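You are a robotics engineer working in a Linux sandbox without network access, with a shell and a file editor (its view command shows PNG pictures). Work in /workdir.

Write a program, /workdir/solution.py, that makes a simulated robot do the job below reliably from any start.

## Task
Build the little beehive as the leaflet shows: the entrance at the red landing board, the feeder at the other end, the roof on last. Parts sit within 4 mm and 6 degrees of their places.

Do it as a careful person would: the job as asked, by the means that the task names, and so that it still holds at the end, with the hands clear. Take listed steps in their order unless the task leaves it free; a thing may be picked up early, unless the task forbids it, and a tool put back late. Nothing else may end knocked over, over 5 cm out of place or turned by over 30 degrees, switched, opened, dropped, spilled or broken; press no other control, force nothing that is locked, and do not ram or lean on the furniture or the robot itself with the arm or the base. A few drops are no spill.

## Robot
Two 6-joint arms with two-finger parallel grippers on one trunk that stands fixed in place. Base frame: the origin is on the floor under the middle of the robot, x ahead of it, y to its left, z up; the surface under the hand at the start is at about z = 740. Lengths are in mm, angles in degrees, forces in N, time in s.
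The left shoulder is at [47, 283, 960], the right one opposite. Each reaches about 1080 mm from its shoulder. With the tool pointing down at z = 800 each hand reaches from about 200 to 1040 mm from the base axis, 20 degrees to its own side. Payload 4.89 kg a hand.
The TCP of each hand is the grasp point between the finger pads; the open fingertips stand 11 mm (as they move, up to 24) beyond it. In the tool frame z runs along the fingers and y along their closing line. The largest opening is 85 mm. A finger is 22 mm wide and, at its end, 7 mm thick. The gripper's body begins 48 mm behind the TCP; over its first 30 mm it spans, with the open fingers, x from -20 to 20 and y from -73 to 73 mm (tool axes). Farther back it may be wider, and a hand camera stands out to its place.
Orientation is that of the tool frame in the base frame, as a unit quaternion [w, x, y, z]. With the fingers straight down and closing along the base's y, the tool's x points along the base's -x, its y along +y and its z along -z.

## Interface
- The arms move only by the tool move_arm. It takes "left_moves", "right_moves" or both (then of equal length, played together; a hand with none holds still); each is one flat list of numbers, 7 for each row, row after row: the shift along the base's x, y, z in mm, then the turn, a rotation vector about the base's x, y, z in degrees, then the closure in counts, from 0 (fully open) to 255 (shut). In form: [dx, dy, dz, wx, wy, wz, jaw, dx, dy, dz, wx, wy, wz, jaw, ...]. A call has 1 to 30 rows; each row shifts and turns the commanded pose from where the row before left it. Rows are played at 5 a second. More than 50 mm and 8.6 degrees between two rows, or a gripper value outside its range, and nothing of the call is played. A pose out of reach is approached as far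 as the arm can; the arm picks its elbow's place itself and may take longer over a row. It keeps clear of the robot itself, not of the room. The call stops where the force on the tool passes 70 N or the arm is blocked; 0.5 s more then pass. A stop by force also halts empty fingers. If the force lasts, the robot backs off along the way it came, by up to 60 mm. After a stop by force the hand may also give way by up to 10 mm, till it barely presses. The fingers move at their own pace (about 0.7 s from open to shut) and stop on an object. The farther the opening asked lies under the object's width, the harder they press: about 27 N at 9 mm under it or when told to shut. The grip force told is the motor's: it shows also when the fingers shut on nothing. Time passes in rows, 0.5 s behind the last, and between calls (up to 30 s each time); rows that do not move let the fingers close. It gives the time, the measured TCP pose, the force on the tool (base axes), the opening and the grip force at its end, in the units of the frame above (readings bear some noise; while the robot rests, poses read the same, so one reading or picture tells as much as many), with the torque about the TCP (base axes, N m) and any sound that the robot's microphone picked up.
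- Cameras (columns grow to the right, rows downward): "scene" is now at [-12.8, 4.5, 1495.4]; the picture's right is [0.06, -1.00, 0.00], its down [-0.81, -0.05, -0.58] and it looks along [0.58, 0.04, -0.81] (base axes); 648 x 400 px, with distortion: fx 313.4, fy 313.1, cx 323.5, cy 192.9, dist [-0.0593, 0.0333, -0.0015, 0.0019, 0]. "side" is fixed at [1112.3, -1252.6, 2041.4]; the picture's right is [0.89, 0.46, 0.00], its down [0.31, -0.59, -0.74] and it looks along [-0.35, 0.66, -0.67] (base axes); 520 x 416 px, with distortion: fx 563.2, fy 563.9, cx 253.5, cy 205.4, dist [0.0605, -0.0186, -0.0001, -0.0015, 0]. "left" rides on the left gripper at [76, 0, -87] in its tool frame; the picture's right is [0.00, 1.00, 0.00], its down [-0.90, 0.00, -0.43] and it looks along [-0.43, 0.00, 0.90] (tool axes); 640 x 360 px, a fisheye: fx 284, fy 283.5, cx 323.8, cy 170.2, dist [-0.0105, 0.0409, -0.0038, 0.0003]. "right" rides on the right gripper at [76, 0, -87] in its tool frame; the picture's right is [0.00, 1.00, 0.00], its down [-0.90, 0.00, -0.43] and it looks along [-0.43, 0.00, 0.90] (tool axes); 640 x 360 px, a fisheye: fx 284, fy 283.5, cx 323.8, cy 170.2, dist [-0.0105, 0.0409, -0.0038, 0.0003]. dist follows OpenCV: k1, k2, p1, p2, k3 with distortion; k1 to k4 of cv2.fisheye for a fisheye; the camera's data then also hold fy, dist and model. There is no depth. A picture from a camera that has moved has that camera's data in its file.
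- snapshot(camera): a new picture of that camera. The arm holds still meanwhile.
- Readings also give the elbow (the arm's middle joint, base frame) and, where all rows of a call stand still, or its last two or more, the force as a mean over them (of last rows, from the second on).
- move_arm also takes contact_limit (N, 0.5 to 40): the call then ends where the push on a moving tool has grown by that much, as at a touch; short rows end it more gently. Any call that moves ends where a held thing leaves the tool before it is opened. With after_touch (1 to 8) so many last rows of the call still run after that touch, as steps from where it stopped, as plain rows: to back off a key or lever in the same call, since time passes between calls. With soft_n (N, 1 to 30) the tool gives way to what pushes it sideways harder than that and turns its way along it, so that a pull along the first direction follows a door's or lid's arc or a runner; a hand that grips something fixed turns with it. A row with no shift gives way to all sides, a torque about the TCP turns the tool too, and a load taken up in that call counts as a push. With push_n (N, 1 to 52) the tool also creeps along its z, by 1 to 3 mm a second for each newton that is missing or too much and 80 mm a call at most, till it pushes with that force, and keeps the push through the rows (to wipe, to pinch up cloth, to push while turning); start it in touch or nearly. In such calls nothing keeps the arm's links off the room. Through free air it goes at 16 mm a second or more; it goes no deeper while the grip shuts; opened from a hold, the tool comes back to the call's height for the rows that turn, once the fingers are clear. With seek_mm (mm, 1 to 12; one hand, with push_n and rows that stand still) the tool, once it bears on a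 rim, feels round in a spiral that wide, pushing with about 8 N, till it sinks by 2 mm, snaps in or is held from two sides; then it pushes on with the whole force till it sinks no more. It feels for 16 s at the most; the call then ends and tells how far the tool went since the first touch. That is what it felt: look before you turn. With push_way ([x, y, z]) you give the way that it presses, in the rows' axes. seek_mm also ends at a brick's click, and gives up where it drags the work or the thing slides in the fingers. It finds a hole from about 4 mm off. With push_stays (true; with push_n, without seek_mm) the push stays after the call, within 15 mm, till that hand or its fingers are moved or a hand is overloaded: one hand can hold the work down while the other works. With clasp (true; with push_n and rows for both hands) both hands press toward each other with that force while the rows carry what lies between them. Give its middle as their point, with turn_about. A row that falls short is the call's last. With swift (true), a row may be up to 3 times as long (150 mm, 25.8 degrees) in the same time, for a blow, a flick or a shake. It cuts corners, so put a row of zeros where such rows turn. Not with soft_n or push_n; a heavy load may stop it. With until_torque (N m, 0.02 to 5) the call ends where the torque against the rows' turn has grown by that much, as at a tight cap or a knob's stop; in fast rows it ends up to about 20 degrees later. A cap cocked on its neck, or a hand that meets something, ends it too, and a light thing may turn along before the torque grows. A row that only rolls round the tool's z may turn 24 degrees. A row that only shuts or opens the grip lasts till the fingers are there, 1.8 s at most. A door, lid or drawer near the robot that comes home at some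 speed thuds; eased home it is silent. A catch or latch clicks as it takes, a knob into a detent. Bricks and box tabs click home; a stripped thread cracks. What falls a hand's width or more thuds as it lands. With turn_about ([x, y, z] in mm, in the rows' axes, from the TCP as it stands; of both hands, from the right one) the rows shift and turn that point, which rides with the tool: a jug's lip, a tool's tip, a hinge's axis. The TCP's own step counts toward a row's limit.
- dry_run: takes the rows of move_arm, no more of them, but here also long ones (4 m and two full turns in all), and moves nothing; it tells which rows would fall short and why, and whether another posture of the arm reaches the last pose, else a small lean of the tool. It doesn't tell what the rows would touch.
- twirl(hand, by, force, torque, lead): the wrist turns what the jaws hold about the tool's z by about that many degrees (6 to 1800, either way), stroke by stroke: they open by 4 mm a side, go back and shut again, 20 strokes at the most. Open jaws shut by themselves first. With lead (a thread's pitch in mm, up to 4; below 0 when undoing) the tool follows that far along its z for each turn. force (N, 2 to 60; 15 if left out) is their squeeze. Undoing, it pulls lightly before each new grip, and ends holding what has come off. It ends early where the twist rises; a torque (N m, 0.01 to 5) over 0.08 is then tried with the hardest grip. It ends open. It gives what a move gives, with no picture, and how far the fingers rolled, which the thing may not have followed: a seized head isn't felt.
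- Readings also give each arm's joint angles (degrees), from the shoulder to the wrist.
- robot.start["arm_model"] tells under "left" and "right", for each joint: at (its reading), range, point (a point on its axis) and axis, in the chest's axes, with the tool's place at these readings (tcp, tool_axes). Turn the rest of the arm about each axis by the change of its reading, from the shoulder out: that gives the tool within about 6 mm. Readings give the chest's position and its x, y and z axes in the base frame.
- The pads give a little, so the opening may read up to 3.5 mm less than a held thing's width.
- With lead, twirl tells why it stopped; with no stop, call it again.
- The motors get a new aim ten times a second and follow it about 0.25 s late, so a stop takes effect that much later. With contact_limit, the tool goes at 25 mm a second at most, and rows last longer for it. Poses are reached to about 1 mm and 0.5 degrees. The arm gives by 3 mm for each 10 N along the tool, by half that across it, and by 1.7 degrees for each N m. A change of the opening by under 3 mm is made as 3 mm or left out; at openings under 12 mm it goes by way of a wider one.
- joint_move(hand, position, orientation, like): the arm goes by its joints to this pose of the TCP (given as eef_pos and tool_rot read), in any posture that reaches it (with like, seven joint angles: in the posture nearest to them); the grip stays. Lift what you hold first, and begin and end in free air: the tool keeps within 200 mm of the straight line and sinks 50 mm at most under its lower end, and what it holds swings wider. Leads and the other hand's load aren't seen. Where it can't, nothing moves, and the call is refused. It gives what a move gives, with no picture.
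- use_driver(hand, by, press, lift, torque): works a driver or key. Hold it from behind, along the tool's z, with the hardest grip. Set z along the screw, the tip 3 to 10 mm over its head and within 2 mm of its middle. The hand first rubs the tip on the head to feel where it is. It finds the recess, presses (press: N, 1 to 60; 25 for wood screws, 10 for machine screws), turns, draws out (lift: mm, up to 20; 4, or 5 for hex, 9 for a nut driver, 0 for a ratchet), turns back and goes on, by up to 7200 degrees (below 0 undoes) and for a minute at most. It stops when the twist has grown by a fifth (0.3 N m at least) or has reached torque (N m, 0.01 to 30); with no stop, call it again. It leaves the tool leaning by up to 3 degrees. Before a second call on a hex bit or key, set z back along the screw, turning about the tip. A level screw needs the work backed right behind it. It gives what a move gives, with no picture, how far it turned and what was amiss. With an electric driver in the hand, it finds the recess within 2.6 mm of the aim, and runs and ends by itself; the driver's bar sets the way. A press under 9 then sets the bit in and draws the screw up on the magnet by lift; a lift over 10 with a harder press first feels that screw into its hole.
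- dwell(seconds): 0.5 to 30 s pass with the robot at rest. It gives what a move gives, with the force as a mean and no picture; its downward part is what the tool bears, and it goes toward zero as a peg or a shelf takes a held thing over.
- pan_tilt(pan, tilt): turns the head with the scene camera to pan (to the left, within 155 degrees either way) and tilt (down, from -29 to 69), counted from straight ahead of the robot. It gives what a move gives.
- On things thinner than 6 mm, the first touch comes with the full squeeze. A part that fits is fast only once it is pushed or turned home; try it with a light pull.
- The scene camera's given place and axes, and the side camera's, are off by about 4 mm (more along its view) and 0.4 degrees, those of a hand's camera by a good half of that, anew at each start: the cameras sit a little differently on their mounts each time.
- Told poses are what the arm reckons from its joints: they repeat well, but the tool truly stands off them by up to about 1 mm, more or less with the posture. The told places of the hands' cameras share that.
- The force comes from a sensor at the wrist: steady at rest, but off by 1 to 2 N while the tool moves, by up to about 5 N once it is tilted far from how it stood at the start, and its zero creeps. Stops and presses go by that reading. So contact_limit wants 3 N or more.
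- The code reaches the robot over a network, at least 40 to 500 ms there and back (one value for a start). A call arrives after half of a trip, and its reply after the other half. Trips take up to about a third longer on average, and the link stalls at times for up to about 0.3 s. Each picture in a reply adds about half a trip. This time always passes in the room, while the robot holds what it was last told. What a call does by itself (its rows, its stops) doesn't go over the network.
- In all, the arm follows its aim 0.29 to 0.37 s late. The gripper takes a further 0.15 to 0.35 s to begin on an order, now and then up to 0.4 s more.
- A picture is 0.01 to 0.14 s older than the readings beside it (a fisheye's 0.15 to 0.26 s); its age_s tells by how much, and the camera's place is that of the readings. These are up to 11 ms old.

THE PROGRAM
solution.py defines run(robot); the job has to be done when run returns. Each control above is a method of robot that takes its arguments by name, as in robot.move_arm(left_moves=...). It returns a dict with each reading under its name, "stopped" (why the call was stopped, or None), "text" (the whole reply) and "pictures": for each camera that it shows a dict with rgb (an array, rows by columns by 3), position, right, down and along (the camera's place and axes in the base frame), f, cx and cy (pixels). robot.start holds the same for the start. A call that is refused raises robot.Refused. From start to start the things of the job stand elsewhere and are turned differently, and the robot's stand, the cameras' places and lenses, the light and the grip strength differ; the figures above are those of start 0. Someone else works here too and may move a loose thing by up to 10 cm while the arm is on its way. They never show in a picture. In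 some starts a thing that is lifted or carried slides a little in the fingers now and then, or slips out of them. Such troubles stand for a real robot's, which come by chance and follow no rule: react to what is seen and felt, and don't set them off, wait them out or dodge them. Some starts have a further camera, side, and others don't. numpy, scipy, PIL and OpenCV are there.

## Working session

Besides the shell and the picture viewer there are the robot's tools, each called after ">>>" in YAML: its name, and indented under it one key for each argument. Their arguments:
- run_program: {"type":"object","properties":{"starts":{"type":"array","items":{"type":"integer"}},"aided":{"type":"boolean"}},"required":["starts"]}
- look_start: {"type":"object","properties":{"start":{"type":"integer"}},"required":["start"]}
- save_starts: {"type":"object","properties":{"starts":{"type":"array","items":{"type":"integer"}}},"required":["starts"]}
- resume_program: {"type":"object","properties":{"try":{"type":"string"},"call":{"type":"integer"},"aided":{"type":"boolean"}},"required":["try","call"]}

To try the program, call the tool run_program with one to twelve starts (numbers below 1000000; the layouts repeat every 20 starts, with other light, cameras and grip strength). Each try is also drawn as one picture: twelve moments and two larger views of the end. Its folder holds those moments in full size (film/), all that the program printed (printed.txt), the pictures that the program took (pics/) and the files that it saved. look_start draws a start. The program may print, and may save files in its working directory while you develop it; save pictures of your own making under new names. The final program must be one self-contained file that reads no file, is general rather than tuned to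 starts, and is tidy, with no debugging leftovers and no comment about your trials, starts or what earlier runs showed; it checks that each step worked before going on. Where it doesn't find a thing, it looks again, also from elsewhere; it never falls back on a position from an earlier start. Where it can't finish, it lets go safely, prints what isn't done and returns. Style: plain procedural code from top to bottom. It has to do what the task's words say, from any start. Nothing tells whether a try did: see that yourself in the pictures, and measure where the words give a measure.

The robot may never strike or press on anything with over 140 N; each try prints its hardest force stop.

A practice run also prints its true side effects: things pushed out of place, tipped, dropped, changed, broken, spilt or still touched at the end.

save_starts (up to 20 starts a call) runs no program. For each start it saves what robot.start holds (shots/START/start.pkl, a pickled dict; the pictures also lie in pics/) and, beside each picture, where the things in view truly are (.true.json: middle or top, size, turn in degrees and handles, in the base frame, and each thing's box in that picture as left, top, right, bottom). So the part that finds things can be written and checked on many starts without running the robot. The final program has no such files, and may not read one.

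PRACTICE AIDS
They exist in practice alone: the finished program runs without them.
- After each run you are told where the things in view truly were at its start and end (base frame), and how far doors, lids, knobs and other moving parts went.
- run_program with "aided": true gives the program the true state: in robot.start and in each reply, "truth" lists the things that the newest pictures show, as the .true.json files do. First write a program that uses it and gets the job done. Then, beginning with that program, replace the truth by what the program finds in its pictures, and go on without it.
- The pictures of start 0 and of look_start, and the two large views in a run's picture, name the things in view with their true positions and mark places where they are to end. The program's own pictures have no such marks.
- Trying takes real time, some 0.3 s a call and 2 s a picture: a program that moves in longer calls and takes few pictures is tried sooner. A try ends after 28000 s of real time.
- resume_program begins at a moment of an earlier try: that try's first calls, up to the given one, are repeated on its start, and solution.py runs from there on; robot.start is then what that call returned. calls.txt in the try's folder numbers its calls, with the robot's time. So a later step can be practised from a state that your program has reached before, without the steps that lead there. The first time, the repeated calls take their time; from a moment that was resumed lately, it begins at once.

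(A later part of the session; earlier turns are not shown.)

```bash
cd /workdir && cat src/70_plan.py src/75_survey.py
```

```text
# ---------------------------------------------------------------- choosing the hand, the part and the grip

LUG_SEAT = WALL_HEIGHT - NOTCH_DEPTH
STEPS = ([("post", shift(i * HALF_LENGTH, j * HALF_WIDTH) @ turn(z=90 * k)) for k, (i, j) in enumerate(CORNERS)]
         + [("side wall", shift(y=s * HALF_WIDTH)) for s in (-1, 1)]
         + [("plain wall", shift(-HALF_LENGTH) @ turn(z=90)), ("entrance wall", shift(HALF_LENGTH) @ turn(z=90)),
            ("slide", shift(HALF_LENGTH + 7.5) @ turn(z=90)),
            ("feeder", shift(NOTCHES[0], 0, LUG_SEAT - 85) @ turn(z=90))]
         + [("frame", shift(NOTCHES[k], 0, LUG_SEAT - 83) @ turn(z=90)) for k in (5, 1, 2, 3, 4)]
         + [("crown board", shift(z=WALL_HEIGHT)), ("cork", shift(z=WALL_HEIGHT - 0.5)),
            ("roof", shift(z=WALL_HEIGHT - 6.5))])

# For each kind: the height over its seat at which it begins to engage, and the turns that leave it the same.
FITS = {"post": (16, (0,)), "side wall": (110, (0, 180)), "plain wall": (110, (0, 180)), "entrance wall": (110, (0,)),
        "slide": (32, (0,)), "feeder": (NOTCH_DEPTH, (0, 180)), "frame": (NOTCH_DEPTH, (0, 180)),
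        "crown board": (9, (0, 180)), "cork": (12.5, (0, 90, 180, 270)), "roof": (30, (0, 180))}
RELEASE = 4.5  # how much wider than a part the fingers open to let it go


def pads_at(point, yaw, tilt=0.0):
    return shift(*point) @ turn(z=yaw) @ turn(y=tilt) @ DOWN


def make_grip(pads, depth, width, play, drop=0.0, cost=0.0, slack=np.inf):
    """A hold on a part: the pads meet it over this depth round their pose, and come in with play on each side of its
    width. With drop, the part is let go that far over its seat, because the fingers have no room lower down. A part
    that slides in the fingers by more than the slack is taken anew. The hand comes from so far back."""
    pose = pads @ shift(z=depth / 2 - tip_reach(width))
    return {"pads": pads, "pose": pose, "approach": pose, "swing": [], "depth": depth, "width": width,
            "opening": width + 2 * play, "drop": drop, "cost": cost, "slack": slack, "back": max(45, depth + 17)}


def grips_of(kind):
    """The holds with which a part of this kind can be fitted."""
    if kind == "post":
        return ([make_grip(pads_at((0, 0, WALL_HEIGHT - depth / 2), yaw), depth, 28, 7, cost=cost)
                 for depth, cost in ((40, 0), (28, 2)) for yaw in (0, 90, 180, 270)]
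                + [make_grip(pads_at((0, 0, 92), yaw, tilt), 14, 28, 5, cost=8 + abs(tilt) / 30)
                   for yaw in (0, 90, 180, 270) for tilt in (-45, -30, 30, 45)])
    if kind == "slide":
        return [make_grip(pads_at((0, -16.5, 38.5), 90, -tilt), 15, 14, 3.5, cost=tilt / 20) for tilt in (11, 14, 17, 20)]
    if kind == "feeder":
        return [make_grip(pads_at((0, s * 10.5, 94 - depth / 2), yaw), depth, 3, 2.8, cost=cost)
                for depth, cost in ((32, 0), (24, 2)) for s in (-1, 1) for yaw in (0, 180)]
    if kind == "frame":
        return [make_grip(pads_at((0, 0, 92 - depth / 2), yaw), depth, 16, 3, drop, cost=drop)
                for depth, drop in ((18, 0), (10.5, 5.5)) for yaw in (0, 180)]
    if kind == "crown board":
        return [make_grip(pads_at((s * 52, 0, 17), yaw, tilt), 14 - abs(tilt) / 3, 14, 7, cost=abs(tilt) / 5)
                for s in (-1, 1) for yaw in (90, 270) for tilt in (0, -15, 15)]
    if kind == "cork":
        return [make_grip(pads_at((0, 0, 17), yaw, tilt), 11, 38, 6, cost=abs(tilt) / 10)
                for yaw in range(0, 360, 30) for tilt in (0, 20)]
    if kind == "roof":
        return [make_grip(pads_at((0, 0, 49), yaw, tilt), 19 - abs(tilt) / 3, 20, 7, cost=abs(tilt) / 5)
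                for yaw in (0, 180) for tilt in (0, -15, 15)]
    aside = 72 if kind == "side wall" else 40
    grips = [make_grip(pads_at((x, 0, WALL_HEIGHT - depth / 2), yaw), depth, 10, 6,
                       cost=cost + abs(x) / 6, slack=depth - 14)
             for depth, cost in ((42, 0), (32, 2), (24, 4)) for yaw in (0, 180) for x in (0, -aside, aside)]
    return grips + slanted_grips(kind, grips)


def edge_grips():
    """Holds on the slide's side edges, from behind: for a slide that lies where its tab can't be gripped."""
    return [make_grip(pads_at((0, 0, height), yaw, side * lean), 13, 50, 3.5, drop, cost=lean / 30 + drop / 10)
            for height, drop in ((33, 3), (24, 9)) for yaw, side in ((90, 1), (270, -1))
            for lean in (0, 15, 30, 45, 57, 70)]


def slanted(grip, boxes, slant, side):
    """This hold on a wall that lies flat: the hand comes at a slant and reaches under the rim with one finger.
    As it rises along the swing, the wall turns about its far rim into line with the fingers."""
    angle, width, rim = np.radians(slant), grip["width"], grip["pads"] @ shift(z=-grip["depth"] / 2)
    length = apply(inv(rim), corners_of(boxes))[:, 2].max()
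    reach = (grip["depth"] - width * np.tan(angle)) * np.cos(angle)  # of the fingertips beyond the rim
    gap = (width + reach * np.sin(angle)) / np.cos(angle)
    approach = shift(y=-side * width / 2) @ turn(x=side * slant) @ shift(0, side * gap / 2, reach - tip_reach(gap))
    swing = [rim @ shift(0, side * (length * np.sin(a) + up), length * (1 - np.cos(a))) @ approach
             for a, up in ((0.35 * angle, 0), (0.7 * angle, 0), (angle, 0), (angle, 12))]
    return dict(grip, approach=rim @ approach, swing=swing, opening=gap + 7, cost=grip["cost"] + 6 + slant / 10)


def slanted_grips(kind, grips):
    return [slanted(grip, MODELS[kind]["boxes"], slant, side) for grip in grips for slant in (20, 35, 45, 55)
            for side in (-1, 1) if "wall" in kind and grip["depth"] == 32 and 20 <= grip["opening"] <= 22]


def piece_grips(boxes, axes):
    """Holds across each narrow one of the boxes, with the tool turned to these axes. Those that meet it with
    little of the pads, or far from the whole's middle, cost more."""
    grips, middle = [], shift(*corners_of(boxes).mean(0))
    for low, high in np.sort(apply(inv(axes), boxes.transpose(0, 2, 1)), 1):
        places = low[0] - 3, low[0] + 8, (low[0] + high[0]) / 2, high[0] - 8, high[0] + 3
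        for x, depth, play in product(places, (32, 24, 14, 8.5, 4), (5, 2) if high[1] - low[1] < 40 else ()):
            pads = axes @ shift(x, (low[1] + high[1]) / 2, low[2] + depth / 2)
            patch = min(x + 11, high[0]) - max(x - 11, low[0]), min(depth, high[2] - low[2])
            cost = (40 + distance(pads, middle)) / np.sqrt(np.prod(patch)) + 3 / play
            grips.append(make_grip(pads, depth, high[1] - low[1], play, cost=cost))
    return grips


def rough_grips(part):
    """Holds from above on a part that lies awkwardly, which leave room for the other hand to take it over."""
    def gap_to(pose, boxes, tool, opening):
        return separation(tool, hand_boxes(opening), pose, boxes, -60 * tool[:3, 2])

    kind, grips = part["kind"], []
    boxes = MODELS["post's ends" if kind == "post" else kind]["boxes"]
    for axes in Rotation.create_group("O").as_rotvec(degrees=True):
        grips += piece_grips(boxes, turn(*axes))
    others = [other for other in grips_of(kind) if not other["swing"]]
    return [grip for grip in grips + slanted_grips(kind, grips)
            if lean_of(part["pose"] @ grip["approach"]) > 120 > lean_of(grip["pose"])
            and gap_to(np.eye(4), boxes, grip["approach"], grip["opening"]) > 1
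            and gap_to(np.eye(4), boxes, grip["pose"], grip["width"] + 1) > 0
            and any(gap_to(grip["pose"], hand_boxes(grip["opening"]), other["pose"], other["opening"]) > 8
                    for other in others)]


def loose_parts(kind):
    return [thing for thing in THINGS if thing["kind"] == kind and not thing["hand"]]


def all_but(part):
    return [thing for thing in THINGS if thing is not part]


def unlike(kind):
    return [thing for thing in THINGS if thing["kind"] != kind]


def side_of(hand):
    return 1 if hand == "left" else -1


def other_than(hand):
    return "right" if hand == "left" else "left"


def free_hands():
    return [hand for hand in HANDS if not held_by(hand)]


def awkwardness(pose, opening, back, obstacles):
    """The cost of bringing the hand to this pose: infinite without room, else growing with narrowness and wrist turn."""
    if lean_of(pose) < 105:
        return np.inf
    boxes, up = hand_boxes(opening), (0, 0, 200)
    gap = min(clearance(start, boxes, obstacles, sweep)
              for start, sweep in ((pose, -back * pose[:3, 2]), (pose, up), (pose @ shift(z=-back), up)))
    return 12 / (gap + 1) + np.linalg.norm(step_of(pose @ inv(DOWN))[3:]) / 180 if gap > 0.3 else np.inf


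def crossing(hand, pose):
    """The cost of having the hand's wrist on the other arm's side."""
    return max(0, -side_of(hand) * apply(pose, (0, 0, -250))[1] / 150) ** 2


def ways(parts, grips, base, seats, obstacles, burden):
    """The ways to bring one of the parts to one of the seats on the base, the easiest first: hand, part, grip and seat,
    with the tool's first and last pose. The burden names the hands that may do it, each with a further cost.
    A part that is its own base is only to be lifted."""
    options = []
    for grip in grips:
        holding = grip["approach" if any(part is base for part in parts) else "pose"]
        ends = [shift(z=grip["drop"]) @ base["pose"] @ seat @ holding for seat in seats]
        end_costs = [awkwardness(end, grip["width"] + RELEASE, grip["back"], obstacles) for end in ends]
        for part in parts:
            start = part["pose"] @ grip["approach"]
            cost = grip["cost"] + awkwardness(start, grip["opening"], grip["back"], all_but(part))
            for hand in burden:
                bother = burden[hand] + 10 * part.get("missed by", []).count(hand)
                for seat, end, end_cost in zip(seats, ends, end_costs):
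                    total = cost + end_cost + bother + crossing(hand, start) + crossing(hand, end)
                    options.append((total, (hand, part, grip, seat), (start, end)))
    for cost, option, poses in sorted(options, key=lambda entry: entry[0]):
        if cost < np.inf and all(can_reach(option[0], shift(z=up) @ pose, obstacles)
                                 for pose in poses for up in (0, 150)):
            yield option, poses


def choose(parts, grips, base, seats, obstacles, burden=None):
    """The easiest of the ways that the robot finds clear, or None. Its hand becomes the working one."""
    burden = burden or {hand: hand != STATE["working"] for hand in free_hands()}
    return next((option for option, poses in ways(parts, grips, base, seats, obstacles, burden)
                 if take_over(option[0]) and way_is_clear(option[0], *poses)), None)


# ---------------------------------------------------------------- surveying the bench

def table_height():
    return STATE["hive"]["pose"][2, 3] - FLOOR_HEIGHT


def over_hive(x, y, z):
    return shift(*(STATE["hive"]["pose"][:3, 3] + vec(x, y, z)))


def park(hand):
    """Moves the hand aside, by its joints if the straight way fails. True if it got there."""
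    goal = shift(430, side_of(hand) * 600, table_height() + 340) @ DOWN
    if travel(hand, goal, rest=0):
        call("joint_move", hand=hand, position=goal[:3, 3].tolist(), orientation=[0, 0, 1, 0],
             like=list(STATE["robot"].start["arm_model"][hand]["at"]))
    return distance(tool_pose(hand), goal) < 50


def take_over(hand):
    """Makes this hand the working one. False if the other can't move aside."""
    if STATE["working"] in (hand, None) or park(STATE["working"]):
        STATE["working"] = hand
    return STATE["working"] == hand


def looks_from(hand, poses):
    views = []
    for pose in poses if take_over(hand) else []:
        while room_around(hand, pose) < 15:
            pose = shift(z=20) @ pose
        if can_reach(hand, pose) and not travel(hand, pose, None if held_by(hand) else WIDEST):
            views.append(look(hand))
    return views


def find_floor(views, area, model):
    """The floor board, with what stands on it, found by its red landing board."""
    found = []
    for _, pose in proposals(views, MODELS["landing board"], "red", [shift(z=FLOOR_HEIGHT)], area, 2)[0]:
        for yaw in (0, 180):
            hive = dict(make_thing("floor", pose @ turn(z=yaw) @ shift(-153.1)), model=model)
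            found.append((fit(hive, views, (6, 6, 0.1, 0.01, 0.01, 3)).mean(), hive))
    support, hive = max(found, key=lambda entry: entry[0], default=(0, None))
    return hive if support > 0.2 else None


def first_sight():
    """Finds the floor board with the head's camera, turning the head if need be."""
    picture = STATE["robot"].start["pictures"]["scene"]
    for pan, tilt in ((0, 55), (25, 50), (-25, 50), (0, 40), (0, 68)):
        hive = find_floor([make_view("scene", picture)], ((150, 1000), (-600, 600), 740), MODELS["floor"])
        if hive:
            return hive
        call("pan_tilt", pan=pan, tilt=tilt)
        picture = STATE["robot"].snapshot(camera="scene")["pictures"]["scene"]
    return None


def bench_area():
    x, y = STATE["hive"]["pose"][:2, 3]
    return (x - 260, x + 330), (y - 580, y + 580), table_height()


def survey_with(hand):
    """Views of the hand's half of the bench. Its camera is calibrated on the floor board."""
    hive, side = STATE["hive"], side_of(hand)
    for _ in range(3):
        views = looks_from(hand, [over_hive(x, side * y, 310) @ DOWN
                                  for x, y in ((-110, 340), (70, 340), (70, 100), (-110, 100))])
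        close = looks_from(hand, [over_hive(0, 0, 170) @ turn(z=side * yaw) @ turn(y=tilt) @ DOWN
                                  for yaw, tilt in ((90, 0), (90, 25), (0, 20), (-90, 25), (-90, 0))])
        MOUNT[hand] = np.eye(4)
        fit(hive, views + close, (8, 8, 3, 0.01, 0.01, 1.5))
        calibrate(hand, views + close, hive)
        hive.update({"pose": upright(hive["pose"]), "measured by": hand})
        if all(fit(dict(hive), [view], (0.5, 0.5, 0.5, 0, 0, 0.2)).mean() > 0.3 for view in close):
            break
        hive.update(find_floor(close[-2:], bench_area(), hive["model"]) or {})
    balance_colours(views + close, hive)
    return views + close[1::2]


def survey():
    """Finds the leaflet, the parts and their racks."""
    for hand in HANDS:
        move(hand, [at_height(tool_pose(hand), max(tool_pose(hand)[2, 3], STATE["hive"]["pose"][2, 3] + 310))])
        park(hand)
    views = survey_with("right") + survey_with("left")
    THINGS.append(make_thing("table", shift(z=table_height())))
    THINGS.extend(find_leaflet(views, bench_area(), THINGS))
    for kind, (count, *_) in KINDS.items():
        parts = find(kind, views, bench_area(), THINGS, count)
        THINGS.extend(parts + racks_of(parts, table_height()))
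    THINGS.extend(find_post_rack(loose_parts("post"), views, THINGS))


def looks_around(hand, pose):
    """Close views of the pose's origin from four sides of its z axis."""
    return looks_from(hand, [pose @ turn(z=yaw) @ turn(y=-20) @ DOWN @ shift(z=-140) for yaw in (135, 45, -45, -135)])


def hand_near(point):
    """The free hand that best looks at this point."""
    return max(free_hands(), key=lambda hand: side_of(hand) * point[1] + 100 * (hand == STATE["working"]))


def area_around(point, radius):
    return (point[0] - radius, point[0] + radius), (point[1] - radius, point[1] + radius), table_height()


def confirmed(kind, guess, views):
    """Looks closely at what may be a part of this kind. True, and the part is known from then on, if it is one."""
    middle = middle_of(guess)
    THINGS.append(guess)
    views = looks_around(hand_near(middle), shift(*middle)) + nearest_views(views, middle, 1)
    THINGS.pop()
    parts = [identify(kind, guess["pose"], views, THINGS, True)]
    parts += find(kind, views, area_around(middle, 50), THINGS, 1, True)
    part = max((identify(kind, part["pose"], views, THINGS, True) for part in parts), key=lambda part: part["match"])
    lowest = apply(part["pose"], corners_of(part["model"]["boxes"]))[:, 2].min()
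    is_there = part["match"] > 0.32 and lowest > table_height() - 4 and is_plausible(part, THINGS, True)
    if is_there and part["kind"] == kind:
        THINGS.append(dict(part, strayed=True))
        return True
    return False


def search_for(kind, last_seen=None):
    """Looks for one more part of a kind, first near where it was last seen, then on each patch of the bench."""
    places = [over_hive(x, y, 0) for x, y in product((-70, 140), (0, -380, 380))]
    if last_seen is not None:
        places = sorted([last_seen] + places, key=lambda place: distance(place, last_seen))
    for x, y, _ in [place[:3, 3] for place in places]:
        above = shift(max(x, STATE["hive"]["pose"][0, 3] - 110), y, table_height() + 320)
        views = looks_from(hand_near((x, y)), [above @ turn(z=yaw) @ DOWN for yaw in (70, 0, -70)])
        if any(confirmed(kind, part, views) for part in find(kind, views, area_around((x, y), 200), THINGS, 3, True)):
            return True
    return False


def best_fit(thing, poses, views, spread, pivot=np.eye(4)):
    """The support and the pose of the best among the fits that begin at these poses."""
    trials = [dict(thing, pose=pose) for pose in poses]
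    supports = [fit(trial, views, spread, all_but(thing), pivot).mean() for trial in trials]
    return max(supports), trials[np.argmax(supports)]["pose"]


def adjust(base, views):
    """Corrects the pose of the hive or of a rack. False if the views show that it isn't about there."""
    support, pose = best_fit(base, [base["pose"]], views, (1.2, 1.2, 0.1, 0.01, 0.01, 0.3))
    far_support, far_pose = best_fit(base, [base["pose"]], views, (6, 6, 0.1, 0.01, 0.01, 2))
    if far_support > support + 0.08:
        support, pose = far_support, far_pose
    if support > 0.28:
        base["pose"] = pose
    return support > 0.28 or support == 0


def measure_hive(hand):
    """Each arm reckons its poses a little differently, so the hand measures the hive for itself."""
    hive = STATE["hive"]
    if hive["measured by"] == hand:
        return
    for height in max(hive["model"]["boxes"][:, 2].max() + 90, 170), 320, 320:
        views = looks_from(hand, [over_hive(0, 0, height) @ turn(z=yaw) @ DOWN for yaw in (90, -90)])
        if adjust(hive, views):
            fit(hive, views, (0.5, 0.5, 0.7, 0.01, 0.01, 0.2), THINGS, search=False)
            break
        hive.update(find_floor(views, bench_area(), hive["model"]) or {})
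    hive["measured by"] = hand
```

```bash
cd /workdir && cat src/80_job.py dev/tail.py dev/build.sh dev/lib.py
```

```text
# ---------------------------------------------------------------- taking and fitting a part

# The offsets of the tries at a seat, along the fingers' closing line and across it.
TRIALS = ((0, 0), (0, 0), (1.5, 0), (-1.5, 0), (0, 1.5), (0, -1.5), (0, 3), (0, -3))


def is_holding(hand, grip):
    return max(grip["width"] - 4.5, 0.5) < grip_width(hand) < grip["width"] + 3


def is_firm(part):
    grip = part["grip"]
    return is_holding(part["hand"], grip) and distance(part["pose"], inv(grip["pose"])) < grip["slack"]


def lose(part):
    """Forgets a part that is no longer where it was, and looks for it again."""
    last_seen = tool_pose(part["hand"]) @ part["pose"] if part["hand"] else part["pose"]
    THINGS[:] = all_but(part)
    search_for(part["kind"], last_seen)


def standoff(pose, grip):
    """Where the open hand stands to look at what it grips at this pose."""
    return with_room(pose @ shift(z=-grip["back"]), hand_boxes(WIDEST))


def grasp(hand, part, grip):
    """Looks at the part from the hand's standoff and grips it. True if it is held."""
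    lean = 1.5 if lean_of(part["pose"]) > 1.5 or part["kind"] == "slide" else 0.1
    height = 1.5 if loose_parts("hand") else 0.3
    measure(part, [look(hand)], (1.5, height, lean, 1), THINGS)
    if part["match"] <= 0.25:
        return False
    goal = part["pose"] @ grip["approach"]
    set_jaws(hand, grip["opening"])
    near = [goal @ shift(z=-grip["back"]), goal @ shift(z=-grip["depth"] - 4)]
    if not (move(hand, near, 25, 2) or move(hand, [goal], 4, 2, contact_limit=6)):
        x, _, z = (inv(tool_pose(hand)) @ goal)[:3, 3]
        set_jaws(hand, 0)
        move(hand, [part["pose"] @ pose for pose in grip["swing"]], 5, contact_limit=20)
        if is_holding(hand, grip):
            part.update(hand=hand, grip=grip, support=0, pose=shift(x, 0, z) @ inv(grip["pose"]))
            return True
        set_jaws(hand, grip["opening"])
    move(hand, near[:1], 15)
    return False


def take(hand, part, grip):
    """Goes to the part, grips it and lifts it. True if it is held."""
    if travel(hand, standoff(part["pose"] @ grip["approach"], grip), WIDEST):
        part.setdefault("missed by", []).append(hand)
        return False
    if grasp(hand, part, grip):
        part["home"] = tool_pose(hand) @ part["pose"]
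        move(hand, [shift(z=25) @ tool_pose(hand)], 10, 1)
        if is_holding(hand, grip):
            return True
    lose(part)
    return False


def measure_held(part, view):
    """Measures the part in the fingers. It lies as before, unless the view clearly shows that it has slid down or
    aside, or swung about the pads. The slide shows too few edges to tell more than the first."""
    def better(best, start, slips, spread, margin):
        poses = [pads @ slip @ inv(pads) @ start for slip in slips]
        support, pose = best_fit(part, poses, [view], spread, inv(start) @ pads)
        return (support, pose) if support > best[0] + margin else best

    gripped = inv(part["grip"]["pose"])
    pads = view["tool"] @ gripped @ part["grip"]["pads"]
    pads = inv(view["tool"]) @ shift(*pads[:3, 3]) @ turn(z=yaw_of(pads @ turn(z=90)) - 90)
    down = [shift(z=-way) for way in np.arange(0, part["grip"]["depth"] - 1, 4)]
    swings, aside = [turn(y=angle) for angle in range(-36, 37, 4)], [shift(way) for way in (-9, -4, 4, 9)]
    best = better((0, part["pose"]), part["pose"], [shift()], (0.3, 0.3, 0.4, 0.15, 0.3, 0.2), 0)
    best = better(best, gripped, down, (0.3, 0.3, 1.2, 0.15, 0.4, 0.2), 0.07)
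    if part["kind"] != "slide":
        if best[0] < max(0.3, part["support"] - 0.12):
            best = better(best, best[1], swings, (1.5, 0.4, 3, 0.4, 1.5, 0.4), 0.15)
        best = better(best, best[1], aside, (1.5, 0.3, 1.5, 0.15, 0.6, 0.2), 0.13)
    part["support"], part["pose"] = best


def sight(part, base):
    """Measures the part in the fingers and the base below it. False if the base isn't there."""
    view = look(part["hand"])
    if is_holding(part["hand"], part["grip"]):
        measure_held(part, view)
    return adjust(base, [view])


def off_seat(part, base, seat):
    """How high the held part stands over its seat, and how far it leans from there."""
    pose, home = tool_pose(part["hand"]) @ part["pose"], base["pose"] @ seat
    return pose[2, 3] - home[2, 3], lean_of(pose @ inv(home))


def lower(part, base, seat, entry):
    """Brings the held part over its seat and lowers it there by feel. True once it is in."""
    def tool_at(height, x=0.0, y=0.0):
        return shift(z=height) @ base["pose"] @ seat @ shift(x, y) @ inv(part["pose"])

    hand, drop, closing = part["hand"], part["grip"]["drop"], yaw_of(part["grip"]["pads"] @ turn(z=90))
    off_wall = -12 if part["kind"] == "slide" and base is STATE["hive"] else 0
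    top = base["model"]["boxes"][:, 2].max() - apply(seat, corners_of(part["model"]["boxes"]))[:, 2].min()
    travel(hand, tool_at(max(top, entry) + 30, y=off_wall))
    if not sight(part, base):
        return False
    for offset in TRIALS @ turn(z=closing)[:2, :2].T:
        if is_firm(part):
            move(hand, [tool_at(entry + 12, y=off_wall / 2)], 10, 3, contact_limit=8)
            sight(part, base)
        if not is_firm(part):
            break
        move(hand, [tool_at(entry + 4, *offset)], 4, 2, contact_limit=8)
        move(hand, [tool_at(max(entry - 10, drop), *offset)], 1.5, 2, contact_limit=8)
        sight(part, base)
        height, lean = off_seat(part, base, seat)
        if is_holding(hand, part["grip"]) and height < max(entry - 5, drop + 2) and lean < 3:
            for force in (10, 18, 28):
                if height > drop + 8:
                    move(hand, [tool_at(drop + 4, *offset)], 5, contact_limit=force)
                move(hand, [tool_at(drop or -3, *offset)], 1.5, contact_limit=force)
                height, lean = off_seat(part, base, seat)
                if not drop + 2 <= height < drop + 10:
                    break
            if height < drop + 10:
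                return True
        move(hand, [shift(z=max(entry + 18 - height, 3)) @ tool_pose(hand)], 10)
    return False


def let_go(part):
    hand, grip, gripping = part["hand"], part["grip"], tool_pose(part["hand"])
    part.update(hand=None, pose=gripping @ part["pose"])
    set_jaws(hand, grip["width"] + RELEASE)
    move(hand, [gripping @ shift(z=-grip["back"]), standoff(gripping, grip)], 10)
    set_jaws(hand, WIDEST)


def put_back(part):
    """Sets a part that doesn't go in down where it was taken from."""
    hand, home = part["hand"], part["home"] @ inv(part["pose"])
    travel(hand, shift(z=100) @ home)
    move(hand, [shift(z=-2) @ home], 3, contact_limit=6)
    let_go(part)


def sits(part, base, seat, entry, views):
    """Checks in the views that the part is in its place: no higher or leaning pose may suit it clearly better."""
    part["pose"] = base["pose"] @ seat
    adjust(base, views)
    home, middle = base["pose"] @ seat, shift(*centre_of(part["model"]))
    support, part["pose"] = best_fit(part, [home], views, (0.8, 0.5, 0.7, 0.1, 0.2, 0.3), middle)
    amiss = [shift(z=up) @ home @ turn(y=tilt) for up in np.arange(6, min(entry, 30) + 4, 5) for tilt in (-4, 0, 4)]
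    amiss_support, amiss_pose = best_fit(part, amiss, views, (0.8, 0.5, 1.5, 0.1, 1.2, 0.3), middle)
    if amiss_support > support + 0.1:
        support, part["pose"] = amiss_support, amiss_pose
    part["match"] = support * min(1.0, colour_share(part, KINDS[part["kind"]][1], views, THINGS) / 0.4)
    return part["match"] > 0.2 and distance(part["pose"], home) < 3.5


def deliver(part, base, seat, entry):
    """Fits the held part into its seat, lets go and checks it. True if it sits there."""
    hand = part["hand"]
    if not take_over(hand):
        return False
    for _ in range(2):
        if lower(part, base, seat, entry):
            let_go(part)
            views = [look(hand)]
            if sits(part, base, seat, entry, views):
                return True
            if sits(part, base, seat, entry, views + looks_around(hand, shift(*middle_of(part)))):
                return True
            if part["match"] <= 0.2:
                lose(part)
            return False
        if not is_holding(hand, part["grip"]):
            lose(part)
            return False
        if not is_firm(part):
            break
        STATE["hive"]["measured by"] = None
        measure_hive(hand)
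    put_back(part)
    return False


def join_hive(part, seat):
    """Makes the seated part a piece of the hive's model."""
    hive, model = STATE["hive"], part["model"]
    ends = np.stack([apply(seat, model["boxes"][:, :, i]) for i in (0, 1)], 2)
    edges = np.c_[apply(seat, model["edges"][:, :3]), model["edges"][:, 3:] @ seat[:3, :3].T]
    hive["model"] = {"boxes": np.vstack([hive["model"]["boxes"], np.sort(ends, 2)]),
                     "edges": np.vstack([hive["model"]["edges"], edges])}
    THINGS[:] = all_but(part)


# ---------------------------------------------------------------- passing a part from hand to hand

def hold_out(part, tool):
    """Makes the held part and its hand count as things that stand still, with the tool at this pose."""
    model = shape([], plain=hand_boxes(part["grip"]["opening"]))
    THINGS.append({"kind": "hand", "model": model, "pose": tool, "hand": None})
    part.update(hand=None, pose=tool @ part["pose"])


def hold_on(part, hand):
    """Makes the part that was held out count as held by this hand again."""
    part.update(hand=hand, pose=inv(THINGS.pop()["pose"]) @ part["pose"])


def way_to_accept(hand, part, seats):
    """The grip and the seat with which the hand can best take the part that is held out to it, or None."""
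    grips = [grip for grip in grips_of(part["kind"]) if not grip["swing"]]
    found = ways([part], grips, STATE["hive"], seats, [STATE["hive"]], {hand: 0})
    return next(((grip, seat) for (_, _, grip, seat), _ in found), None)


def meeting_pose(part, seats):
    """The tool pose in which the hand best holds the top of its part out to the other hand, or None."""
    giver, side = part["hand"], side_of(part["hand"])
    poses = [shift(520, 0, table_height() + 380) @ turn(z=yaw) @ turn(x=side * tilt) @ turn(z=roll)
             @ shift(*-centre_of(part["model"])) @ inv(part["pose"])
             for tilt, yaw, roll in product((45, 20, 70), (0, -30, 30, -60, 60), range(0, 360, 30))]
    for pose in sorted(poses, key=lambda pose: side * pose[1, 2] + pose[2, 2]):
        if side * pose[1, 2] < -0.4 and can_reach(giver, pose, THINGS) and room_around(giver, pose) > 15:
            hold_out(part, pose)
            way = way_to_accept(other_than(giver), part, seats)
            hold_on(part, giver)
            if way:
                return pose
    return None


def accept(hand, part, seats):
    """Measures the part that is held out, which may have swung about the pads, and grips it. Gives its seat, or None."""
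    pads = inv(part["pose"]) @ THINGS[-1]["pose"] @ inv(part["grip"]["pose"]) @ part["grip"]["pads"]
    views = looks_around(hand, part["pose"] @ shift(z=part["model"]["boxes"][:, 2].max()))
    swung = [dict(part, pose=part["pose"] @ pads @ turn(y=angle) @ inv(pads)) for angle in range(-90, 91, 6)]
    evidence = [(fit(trial, views, (4, 1.5, 5, 1, 2.5, 1), all_but(part), pads) - CHANCE).sum() for trial in swung]
    part["pose"] = swung[np.argmax(evidence)]["pose"]
    way = views and way_to_accept(hand, part, seats)
    if way and not travel(hand, standoff(part["pose"] @ way[0]["pose"], way[0]), WIDEST) and grasp(hand, part, way[0]):
        return way[1]
    return None


def withdraw(hand):
    move(hand, [tool_pose(hand) @ shift(z=-90)], 15)
    park(hand)


def hand_over(part, seats):
    """Passes the held part to the other hand, in a grip that suits one of the seats. Gives that seat, or None."""
    giver, taker, grip = part["hand"], other_than(part["hand"]), part["grip"]
    for _ in range(3):
        pose = meeting_pose(part, seats)
        if pose is None or travel(giver, pose) or not is_holding(giver, grip):
            break
        hold_out(part, tool_pose(giver))
        STATE["working"] = taker
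        seat = accept(taker, part, seats)
        if seat is not None:
            THINGS.pop()
            set_jaws(giver, grip["opening"])
            withdraw(giver)
            part["home"] = with_room(at_height(shift(*part["home"][:3, 3]), table_height() + 20), part["model"]["boxes"])
            return seat
        withdraw(taker)
        hold_on(part, giver)
        STATE["working"] = giver
    (put_back if is_holding(giver, grip) else lose)(part)
    return None


# ---------------------------------------------------------------- the job

def lying_slides():
    return [slide for slide in loose_parts("slide") if lean_of(slide["pose"]) > 10]


def pick_up_slide():
    """A lying slide can only be taken by its edges. Takes it so, on its way to the holder where it will stand."""
    for rack in loose_parts("post rack"):
        for _ in range(3):
            obstacles = [thing for thing in THINGS if thing["kind"] not in ("post", "slide")]
            burden = {hand: sum(crossing(other_than(hand), post["pose"]) for post in loose_parts("post"))
                      for hand in free_hands()}
            option = choose(lying_slides(), edge_grips(), rack, [turn(z=90), turn(z=-90)], obstacles, burden)
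            if option:
                hand, slide, grip, slide["seat"] = option
                take(hand, slide, grip)


def stand_slide():
    """Stands a slide that is held by its edges in its holder."""
    for slide in [thing for thing in THINGS if thing["hand"]]:
        if deliver(slide, loose_parts("post rack")[0], slide["seat"], 20):
            slide["pose"] = slide["pose"] @ turn(x=3.5)  # it leans toward its tab


def free_both_hands():
    for part in [thing for thing in THINGS if thing["hand"]]:
        if take_over(part["hand"]):
            put_back(part)


def fetch(parts, seats):
    """Brings one of the parts into a hand that can fit it, if need be by way of the other hand.
    Gives the part and the seat that suits its grip, or None."""
    hive, part = STATE["hive"], parts[0]
    option = choose(parts, grips_of(part["kind"]), hive, seats, unlike(part["kind"]))
    if option:
        hand, part, grip, seat = option
        measure_hive(hand)
        return (part, seat) if take(hand, part, grip) else None
    free_both_hands()
    option = choose([part], rough_grips(part), part, [shift()], all_but(part))
    if option:
        hand, _, grip, _ = option
        measure_hive(other_than(hand))
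        seat = hand_over(part, seats) if take_over(hand) and take(hand, part, grip) else None
        return None if seat is None else (part, seat)
    if not part.pop("strayed", False):
        lose(part)
    return None


def fit_part(kind, seat):
    """Fits a part of this kind into its seat in the hive, trying anew after each mishap. True if it sits there."""
< truncated lines 335-347 >
...[1], entry):
            join_hive(*held)
            return True
        hive["measured by"] = None
    return False


def build_hive():
    """Works through the leaflet's steps. Gives those that are left undone."""
    STATE["hive"] = first_sight()
    if not STATE["hive"]:
        return STEPS
    THINGS.append(STATE["hive"])
    survey()
    pick_up_slide()
    done = 0
    while done < len(STEPS) and fit_part(*STEPS[done]):
        done += 1
    free_both_hands()
    park(STATE["working"])
    return STEPS[done:]


def run(robot):
    begin(robot)
    left = build_hive()
    print("Not fitted: " + ", ".join(kind for kind, _ in left) if left else "The hive is built.")


# ---- development hooks
import pickle as _pk, time as _time, traceback as _tb
np.set_printoptions(suppress=True, precision=2, linewidth=170)
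def fmt(T): return np.round(np.r_[T[:3, 3], Rotation.from_matrix(T[:3, :3]).as_euler('xyz', degrees=True)], 1).tolist()
def _r(v, n=1): return np.round(np.array(v, float), n).tolist()
_LOG = open('log.txt', 'a'); _D = [0]; _N = [0]; _C = [0]; _T0 = _time.time()
def log(*a): print('%6.1f' % STATE.get('reading', {}).get('clock', 0), ' ' * _D[0], *a, file=_LOG, flush=True)
_look = look
_TR = [None]
def look(hand):
    r = STATE["robot"].snapshot(camera=hand); _TR[0] = r.get('truth')
    v = make_view(hand, r["pictures"][hand], STATE["reading"][hand + "_eef_pos"], grip_width(hand)); _C[0] += 1
    _N[0] += 1
    keep = {k: v[k] for k in ('camera', 'told', 'tool', 'opening', 'focal', 'centre', 'dist', 'fisheye')}
    _pk.dump(dict(view=keep, png=cv2.imencode('.png', v['raw'])[1], mount=dict(MOUNT), gains=dict(GAINS), things=[{k: t[k] for k in t if k != 'model' or t['model'] is not MODELS.get(t['kind'])} for t in THINGS], clock=STATE['reading'].get('clock'), truth=_TR[0]), open('view%03d.pkl' % _N[0], 'wb'))
    v['n'] = _N[0]
    p = held_by(hand); x = ''
    if p and _TR[0]:
        P = tool_pose(hand) @ p['pose']; c = apply(P, centre_of(p['model'])); t = min(_TR[0], key=lambda t: np.linalg.norm(c - t['centre']))
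        x = 'TRUE %s off %s yaw %s tilt %s' % (t['name'], _r(t['centre'] - c), _r(wrap(t['yaw'] - yaw_of(P))), t['tilt'])
    log('LOOK', _N[0], hand, x)
    return v
_make_view = make_view
def make_view(camera, picture, *a, **k):
    v = _make_view(camera, picture, *a, **k); v['raw'] = picture['rgb']; return v
_call = call; _A = [None]
def call(name, **a):
    for h in HANDS:
        if h + '_moves' in a:
            _A[0] = tool_pose(h)
            for r in np.reshape(a[h + '_moves'], (-1, 7)):
                p = _A[0][:3, 3] + r[:3]; _A[0] = turn(*r[3:6]) @ _A[0]; _A[0][:3, 3] = p
    st = _call(name, **a); _C[0] += 1
    for h in HANDS:
        if h + '_moves' in a:
            R = STATE['reading']; T = tool_pose(h); A = _A[0]
            log('.', _C[0], h[0], len(a[h + '_moves']) // 7, 'cl%s' % a['contact_limit'] if 'contact_limit' in a else '', _r(T[:3, 3]), 'err', _r(T[:3, 3] - A[:3, 3]), _r(step_of(T @ inv(A))[3:]), 'F', _r(felt(h)), _r(R[h + '_ft_torque'], 2), 'w', _r(grip_width(h)), _r(R[h + '_grip_force'], 0),
                ('STOP ' + str(st).replace('the force on the tool changed by as much as was asked; the commanded pose now lies on the', '').replace('stopped in ', '')[:(30 if 'as was asked' in str(st) else 300)]) if st else ('SHORT ' + R['text'][R['text'].find('out of reach'):][:200].replace('\n', ' ') if 'out of reach' in R['text'] else ''), *[l[:200] for l in R['text'].split('\n') if 'sound' in l.lower() or 'hear' in l.lower()])
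    return st
_fit = fit
def fit(thing, views, spread, others=(), pivot=np.eye(4), search=True):
    p = thing['pose']; s = _fit(thing, views, spread, others, pivot, search)
    if not _Q[0]: log('fit', thing['kind'], thing['hand'] or '', 'd', _r(step_of(inv(p @ pivot) @ thing['pose'] @ pivot), 2), 'sup %.2f n %d' % (s.mean(), len(s)), fmt(thing['pose']))
    return s
_Q = [0]
def _short(x):
    if isinstance(x, dict): return x.get('kind', 'view') + (str(fmt(x['pose'])) + ('m%.2f' % x['match'] if 'match' in x else '') if 'kind' in x else '') if 'width' not in x else 'grip' + str(fmt(x['pose']))
    if isinstance(x, np.ndarray): return str(fmt(x)) if x.shape == (4, 4) else str(_r(x)) if x.size < 8 else 'array'
    if isinstance(x, (list, tuple)): return '(' + ', '.join(_short(i) for i in x[:6]) + ')'
    if isinstance(x, float): return '%.2f' % x
    return str(x)
def _wrap(name, quiet=False, args=True):
    if name not in globals(): return
    f = globals()[name]
    def g(*a, **k):
        log('>', name, _short(a[:3]) if args else ''); _D[0] += 1; _Q[0] += quiet
        try: r = f(*a, **k)
        finally: _D[0] -= 1; _Q[0] -= quiet
        log('<', name, _short(r), *([_short(a[name != 'sits'] if name != 'confirmed' else THINGS[-1])] if name in ('sits', 'take', 'confirmed', 'grasp') else []))
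        return r
    globals()[name] = g
for _n in 'hand_over accept meeting_pose grasp fit_part take lower let_go sits park survey search_for lose put_back measure_hive deliver sight confirmed'.split(): _wrap(_n)
_bf = best_fit
def best_fit(thing, poses, views, spread, pivot=np.eye(4)):
    _Q[0] += 1
    try: r = _bf(thing, poses, views, spread, pivot)
    finally: _Q[0] -= 1
    log('best', thing['kind'], thing['hand'] or '', len(poses), 'd', _r(step_of(inv(thing['pose'] @ pivot) @ r[1] @ pivot), 1), 'sup %.2f' % r[0])
    return r
for _n in 'find find_leaflet find_floor find_post_rack'.split(): _wrap(_n, True, False)
_wrap('choose', args=False)
_wic = way_is_clear
def way_is_clear(*a):
    r = _wic(*a); _C[0] += 1
    if not r: log('DRY-F', a[0], fmt(a[1]), fmt(a[2]))
    return r
_ho = off_seat
def off_seat(*a):
    r = _ho(*a); log('height %.2f lean %.1f' % r); return r
_run = run
def run(robot):
    try: _run(robot)
    except Exception: log(_tb.format_exc()); raise
    finally: log('END real %.0f cpu %.0f' % (_time.time() - _T0, _time.process_time()))
def felt(hand): return vec(*STATE["reading"][hand + "_wrist_force"])
#!/bin/bash
# usage: build.sh [extra files...]; with none, the final program
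cd /workdir; cat src/*.py "$@" > solution.py; python -m py_compile solution.py && wc -l solution.py
import glob, pickle, sys
for _f in sorted(glob.glob('/workdir/src/*.py')):
    exec(compile(open(_f).read(), _f, 'exec'))
def qpose(st, h):
    q = st[h+'_tool_rot']; T = shift(*st[h+'_eef_pos']); T[:3, :3] = Rotation.from_quat([q[1], q[2], q[3], q[0]]).as_matrix(); return T
def loadv(f, h=None):
    d = pickle.load(open(f, 'rb')); st = d['state']
    if h is None: h = min(('left', 'right'), key=lambda h: np.linalg.norm(np.array(st[h+'_eef_pos'])-d['pic']['position']))
    v = make_view(h, d['pic'], st[h+'_eef_pos'], st[h+'_grip_width']); v['raw'] = d['pic']['rgb']; v['name'] = f.split('/')[-1][:-4]; v['state'] = st
    return v
def draw(view, things, others=(), sc=3, crop=True, gamma=0.8):
    raw = view.get('raw', (view['rgb']*255).astype(np.uint8))
    im = cv2.resize((255*(raw[:, :, ::-1]/255.)**gamma).astype(np.uint8), None, fx=sc, fy=sc, interpolation=cv2.INTER_CUBIC)
    allp = []
    for t in things:
        for s in gather([view], t, list(things)+list(others), 4):
            miss, trust = pull(s, np.zeros(len(s['local'])), 0.8)
            for p, tr in zip(s['pixels'], trust):
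                q = (p+.5)*sc-.5; allp.append(q)
                cv2.circle(im, (int(q[0]*16), int(q[1]*16)), 16, (255, 255, 0) if tr > .25 else (255, 0, 255), -1, cv2.LINE_AA, 4)
    if crop and allp:
        a = np.maximum(np.min(allp, 0)-25, 0).astype(int); b = (np.max(allp, 0)+25).astype(int)
        im = im[a[1]:b[1], a[0]:b[0]]
    im = im[::-1, ::-1].copy() if view['fisheye'] else im.copy()
    cv2.putText(im, view.get('name', ''), (3, 14), 0, .5, (0, 255, 255), 1)
    return im
def pack(ims, W=1900):
    rows = [[]]
    for i in ims:
        if i.shape[1] > W: i = i[:, :W-2]
        if sum(k.shape[1]+2 for k in rows[-1])+i.shape[1]+2 > W: rows.append([])
        rows[-1].append(i)
    out = []
    for l in rows:
        if not l: continue
        H = max(i.shape[0] for i in l); r = np.hstack([cv2.copyMakeBorder(i, 0, H-i.shape[0]+2, 0, 2, 0) for i in l]); out.append(r)
    W = max(r.shape[1] for r in out)
    return np.vstack([cv2.copyMakeBorder(r, 0, 0, 0, W-r.shape[1], 0) for r in out])
def ortho(view, pose, ra, rb, sc=4, grid=10, gamma=.7):
    s = np.arange(ra[0], ra[1], 1/sc); t = np.arange(rb[1], rb[0], -1/sc)
    P = np.stack(np.broadcast_arrays(s[None, :], t[:, None], 0.), -1)
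    uv = project(view, apply(pose, P)).astype(np.float32)
    raw = view.get('raw', (view['rgb']*255).astype(np.uint8))
    im = cv2.remap((255*(raw[:, :, ::-1]/255.)**gamma).astype(np.uint8), uv[..., 0], uv[..., 1], cv2.INTER_CUBIC)
    ov = im.copy()
    for v in np.arange(np.ceil(ra[0]/grid)*grid, ra[1], grid):
        x = int(round((v-ra[0])*sc)); cv2.line(ov, (x, 0), (x, im.shape[0]), (255, 255, 0), 1)
    for v in np.arange(np.ceil(rb[0]/grid)*grid, rb[1], grid):
        y = int(round((rb[1]-v)*sc)); cv2.line(ov, (0, y), (im.shape[1], y), (255, 255, 0), 1)
    im = cv2.addWeighted(im, .78, ov, .22, 0)
    lab = grid*max(1, int(np.ceil(36/(grid*sc))))
    for v in np.arange(np.ceil(ra[0]/lab)*lab, ra[1], lab): cv2.putText(im, '%d' % v, (int((v-ra[0])*sc)-8, 10), 0, .35, (0, 255, 255), 1)
    for v in np.arange(np.ceil(rb[0]/lab)*lab, rb[1], lab): cv2.putText(im, '%d' % v, (0, int((rb[1]-v)*sc)+4), 0, .35, (0, 255, 255), 1)
    return im
def fmt(T): return np.round(np.r_[T[:3, 3], Rotation.from_matrix(T[:3, :3]).as_euler('xyz', degrees=True)], 2).tolist()
np.set_printoptions(suppress=True, precision=2, linewidth=170)
def dimfit(builder, dims, groups, free, its=4, others=()):
    """groups: (views, pose, hand, spread); builder(dims) -> model; fits the dims named in free"""
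    things = [dict(kind='x', model=builder(dims), pose=g[1], hand=g[2]) for g in groups]
    for it in range(its):
        m0 = builder(dims); 
        for t in things: t['model'] = m0
        dE = []
        for k in free:
            d = dict(dims); d[k] += 1e-4; e = builder(d)['edges']
            if e.shape != m0['edges'].shape:
                d[k] -= 2e-4; e = builder(d)['edges']; dE.append(-(e[:, :3]-m0['edges'][:, :3])/1e-4)
            else: dE.append((e[:, :3]-m0['edges'][:, :3])/1e-4)
        terms = []; n = len(free)+6*len(things)
        for i, (t, g) in enumerate(zip(things, groups)):
            if it == 0: fit(t, g[0], g[3], list(things)+list(others))
            for s in gather(g[0], t, list(things)+list(others), 6):
                J = np.zeros((len(s['local']), n)); J[:, len(free)+6*i:len(free)+6*i+6] = offset_slopes(s, np.eye(4))
                for j, de in enumerate(dE):
                    s2 = dict(s); s2['local'] = s['local']+.05*de[np.linalg.norm(m0['edges'][None, :, :3]-s['local'][:, None], axis=2).argmin(1)]
                    J[:, j] = edge_offsets(s2, pose_in(s['view'], t), eye_of(s['view']))/.05
                terms.append((s, J))
        sp = np.r_[np.full(len(free), 3.), np.ravel([np.maximum(g[3], 1e-3) for g in groups])]; x = np.zeros(n)
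        for _ in range(8):
            A, b = np.diag(sp**-2), -x/sp**2
            for s, J in terms:
                miss, tr = pull(s, J@x, [2.5, 1.5, 1, 1, 1, 1, 1, 1][it]); A = A+(J.T*tr)@J; b = b+(J.T*tr)@miss
            x = x+np.linalg.solve(A, b)
        for j, k in enumerate(free): dims[k] += x[j]
        for i, t in enumerate(things): t['pose'] = t['pose']@nudge(x[len(free)+6*i:len(free)+6*i+6])
    sd = np.sqrt(np.diag(np.linalg.inv(A)))*.5
    print({k: '%.2f+-%.2f' % (dims[k], sd[j]) for j, k in enumerate(free)})
    m0 = builder(dims)
    for t in things: t['model'] = m0; print('  pose', fmt(t['pose']))
    return things
OFF={0:(0,0),5:(0,0),16:(0,0),19:(0,0),1:(0,-50),18:(0,-50),2:(-50,-100),7:(-50,-100),17:(-50,-100),3:(-100,0),8:(-100,0),12:(-100,0),4:(100,0),9:(100,0),10:(100,0),14:(100,0),15:(100,0),6:(-50,0),11:(-100,100),13:(-100,100)}
_GR=[None]
def set_gains(run):
    if _GR[0]==run: return
    _GR[0]=run; old=dict(MOUNT)
    try:
        ref=loadn(run,19); MOUNT.update(ref['mount']); vs=[loadn(run,n) for n in range(1,19)]
        for h in HANDS: balance_colours([v for v in vs if v['camera']==h],things_of(ref)[0])
    except FileNotFoundError: pass
    MOUNT.update(old)
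def loadn(run, n):
    d = pickle.load(open('/workdir/runs/%s/view%03d.pkl' % (run, n), 'rb')); v = dict(d['view'])
    set_gains(run)
    v['raw'] = cv2.imdecode(d['png'], 1); rgb = cv2.GaussianBlur(v['raw'].astype(np.float32) / 255, (0, 0), 0.7)
    v.update(rgb=rgb, lab=cv2.cvtColor(rgb, cv2.COLOR_RGB2Lab) * np.float32([1, 1.3, 1.3]), unclaimed=np.ones(rgb.shape[:2], np.float32), name='%s:%d' % (run, n), mount=d['mount'], things=d['things'], clock=d['clock'], truth=d.get('truth'))
    return v
def ray(v, px):
    px = vec(639-px[0], 359-px[1]); from scipy.optimize import least_squares
    r = least_squares(lambda a: to_pixels(v, vec(a[0], a[1], 1))-px, [0.01, 0.01]).x
    E = eye_of(v); return E[:3, 3], unit(E[:3, :3]@vec(*r, 1))
def onz(v, px, z=740):
    o, d = ray(v, px); return o+d*(z-o[2])/d[2]
def tri(*obs):
    A = np.zeros((3, 3)); b = np.zeros(3)
    for v, px in obs:
        o, d = ray(v, px); M = np.eye(3)-np.outer(d, d); A += M; b += M@o
    return np.linalg.solve(A, b)
def things_of(v):
    return [dict(t, model=t.get('model', MODELS.get(t['kind']))) for t in v['things']]
class FakeRobot: pass
def fake(start):
    r = FakeRobot(); r.start = pickle.load(open('/workdir/shots/%d/start.pkl' % (start % 20), 'rb')); g = dict(GAINS); begin(r); GAINS.update(g); return r
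def topmap(things, centre, half=220, sc=2, extra=()):
    im = np.full((int(2*half*sc),)*2+(3,), 255, np.uint8)
    def px(P): return np.c_[(half-(P[:, 1]-centre[1]))*sc, (half-(P[:, 0]-centre[0]))*sc].astype(np.int32)
    cols = {'slide': (0, 0, 255), 'feeder': (0, 160, 0), 'leaflet': (128, 128, 128), 'side wall': (255, 0, 0), 'floor': (0, 120, 200)}
    for pose, boxes, c in [(t['pose'], t['model']['boxes'], cols.get(t['kind'], (60, 80, 100))) for t in things if t['kind'] != 'table' and not t['hand']]+[(p, b, (255, 0, 255)) for p, b in extra]:
        for b in boxes: cv2.polylines(im, [cv2.convexHull(px(apply(pose, corners_of(b[None]))))], True, c, 1, cv2.LINE_AA)
    return im
def why(pose, opening, obstacles):
    b = hand_boxes(opening)
    return [(t['kind'], round(g, 1), round(g2, 1)) for t in obstacles for g, g2 in [(clearance(pose, b, [t], -45*pose[:3, 2]), clearance(pose, b, [t], (0, 0, 200)))] if min(g, g2) < 5]
_things_of = things_of
def things_of(v):
    th = _things_of(v); hive = [t for t in th if t['kind'] == 'floor']
    for t in th:
        if t['kind'] == 'rack' and 'holds' not in t:
            n = np.ptp(t['model']['boxes'][0, 0]); y = t['pose'][1, 3] - hive[0]['pose'][1, 3]
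            t['holds'] = 'side wall' if n > 200 else 'frame' if n < 100 else 'plain wall' if y > 310 else 'entrance wall'
            t['model'] = shape([], plain=KINDS[t['holds']][3])
    return th
```

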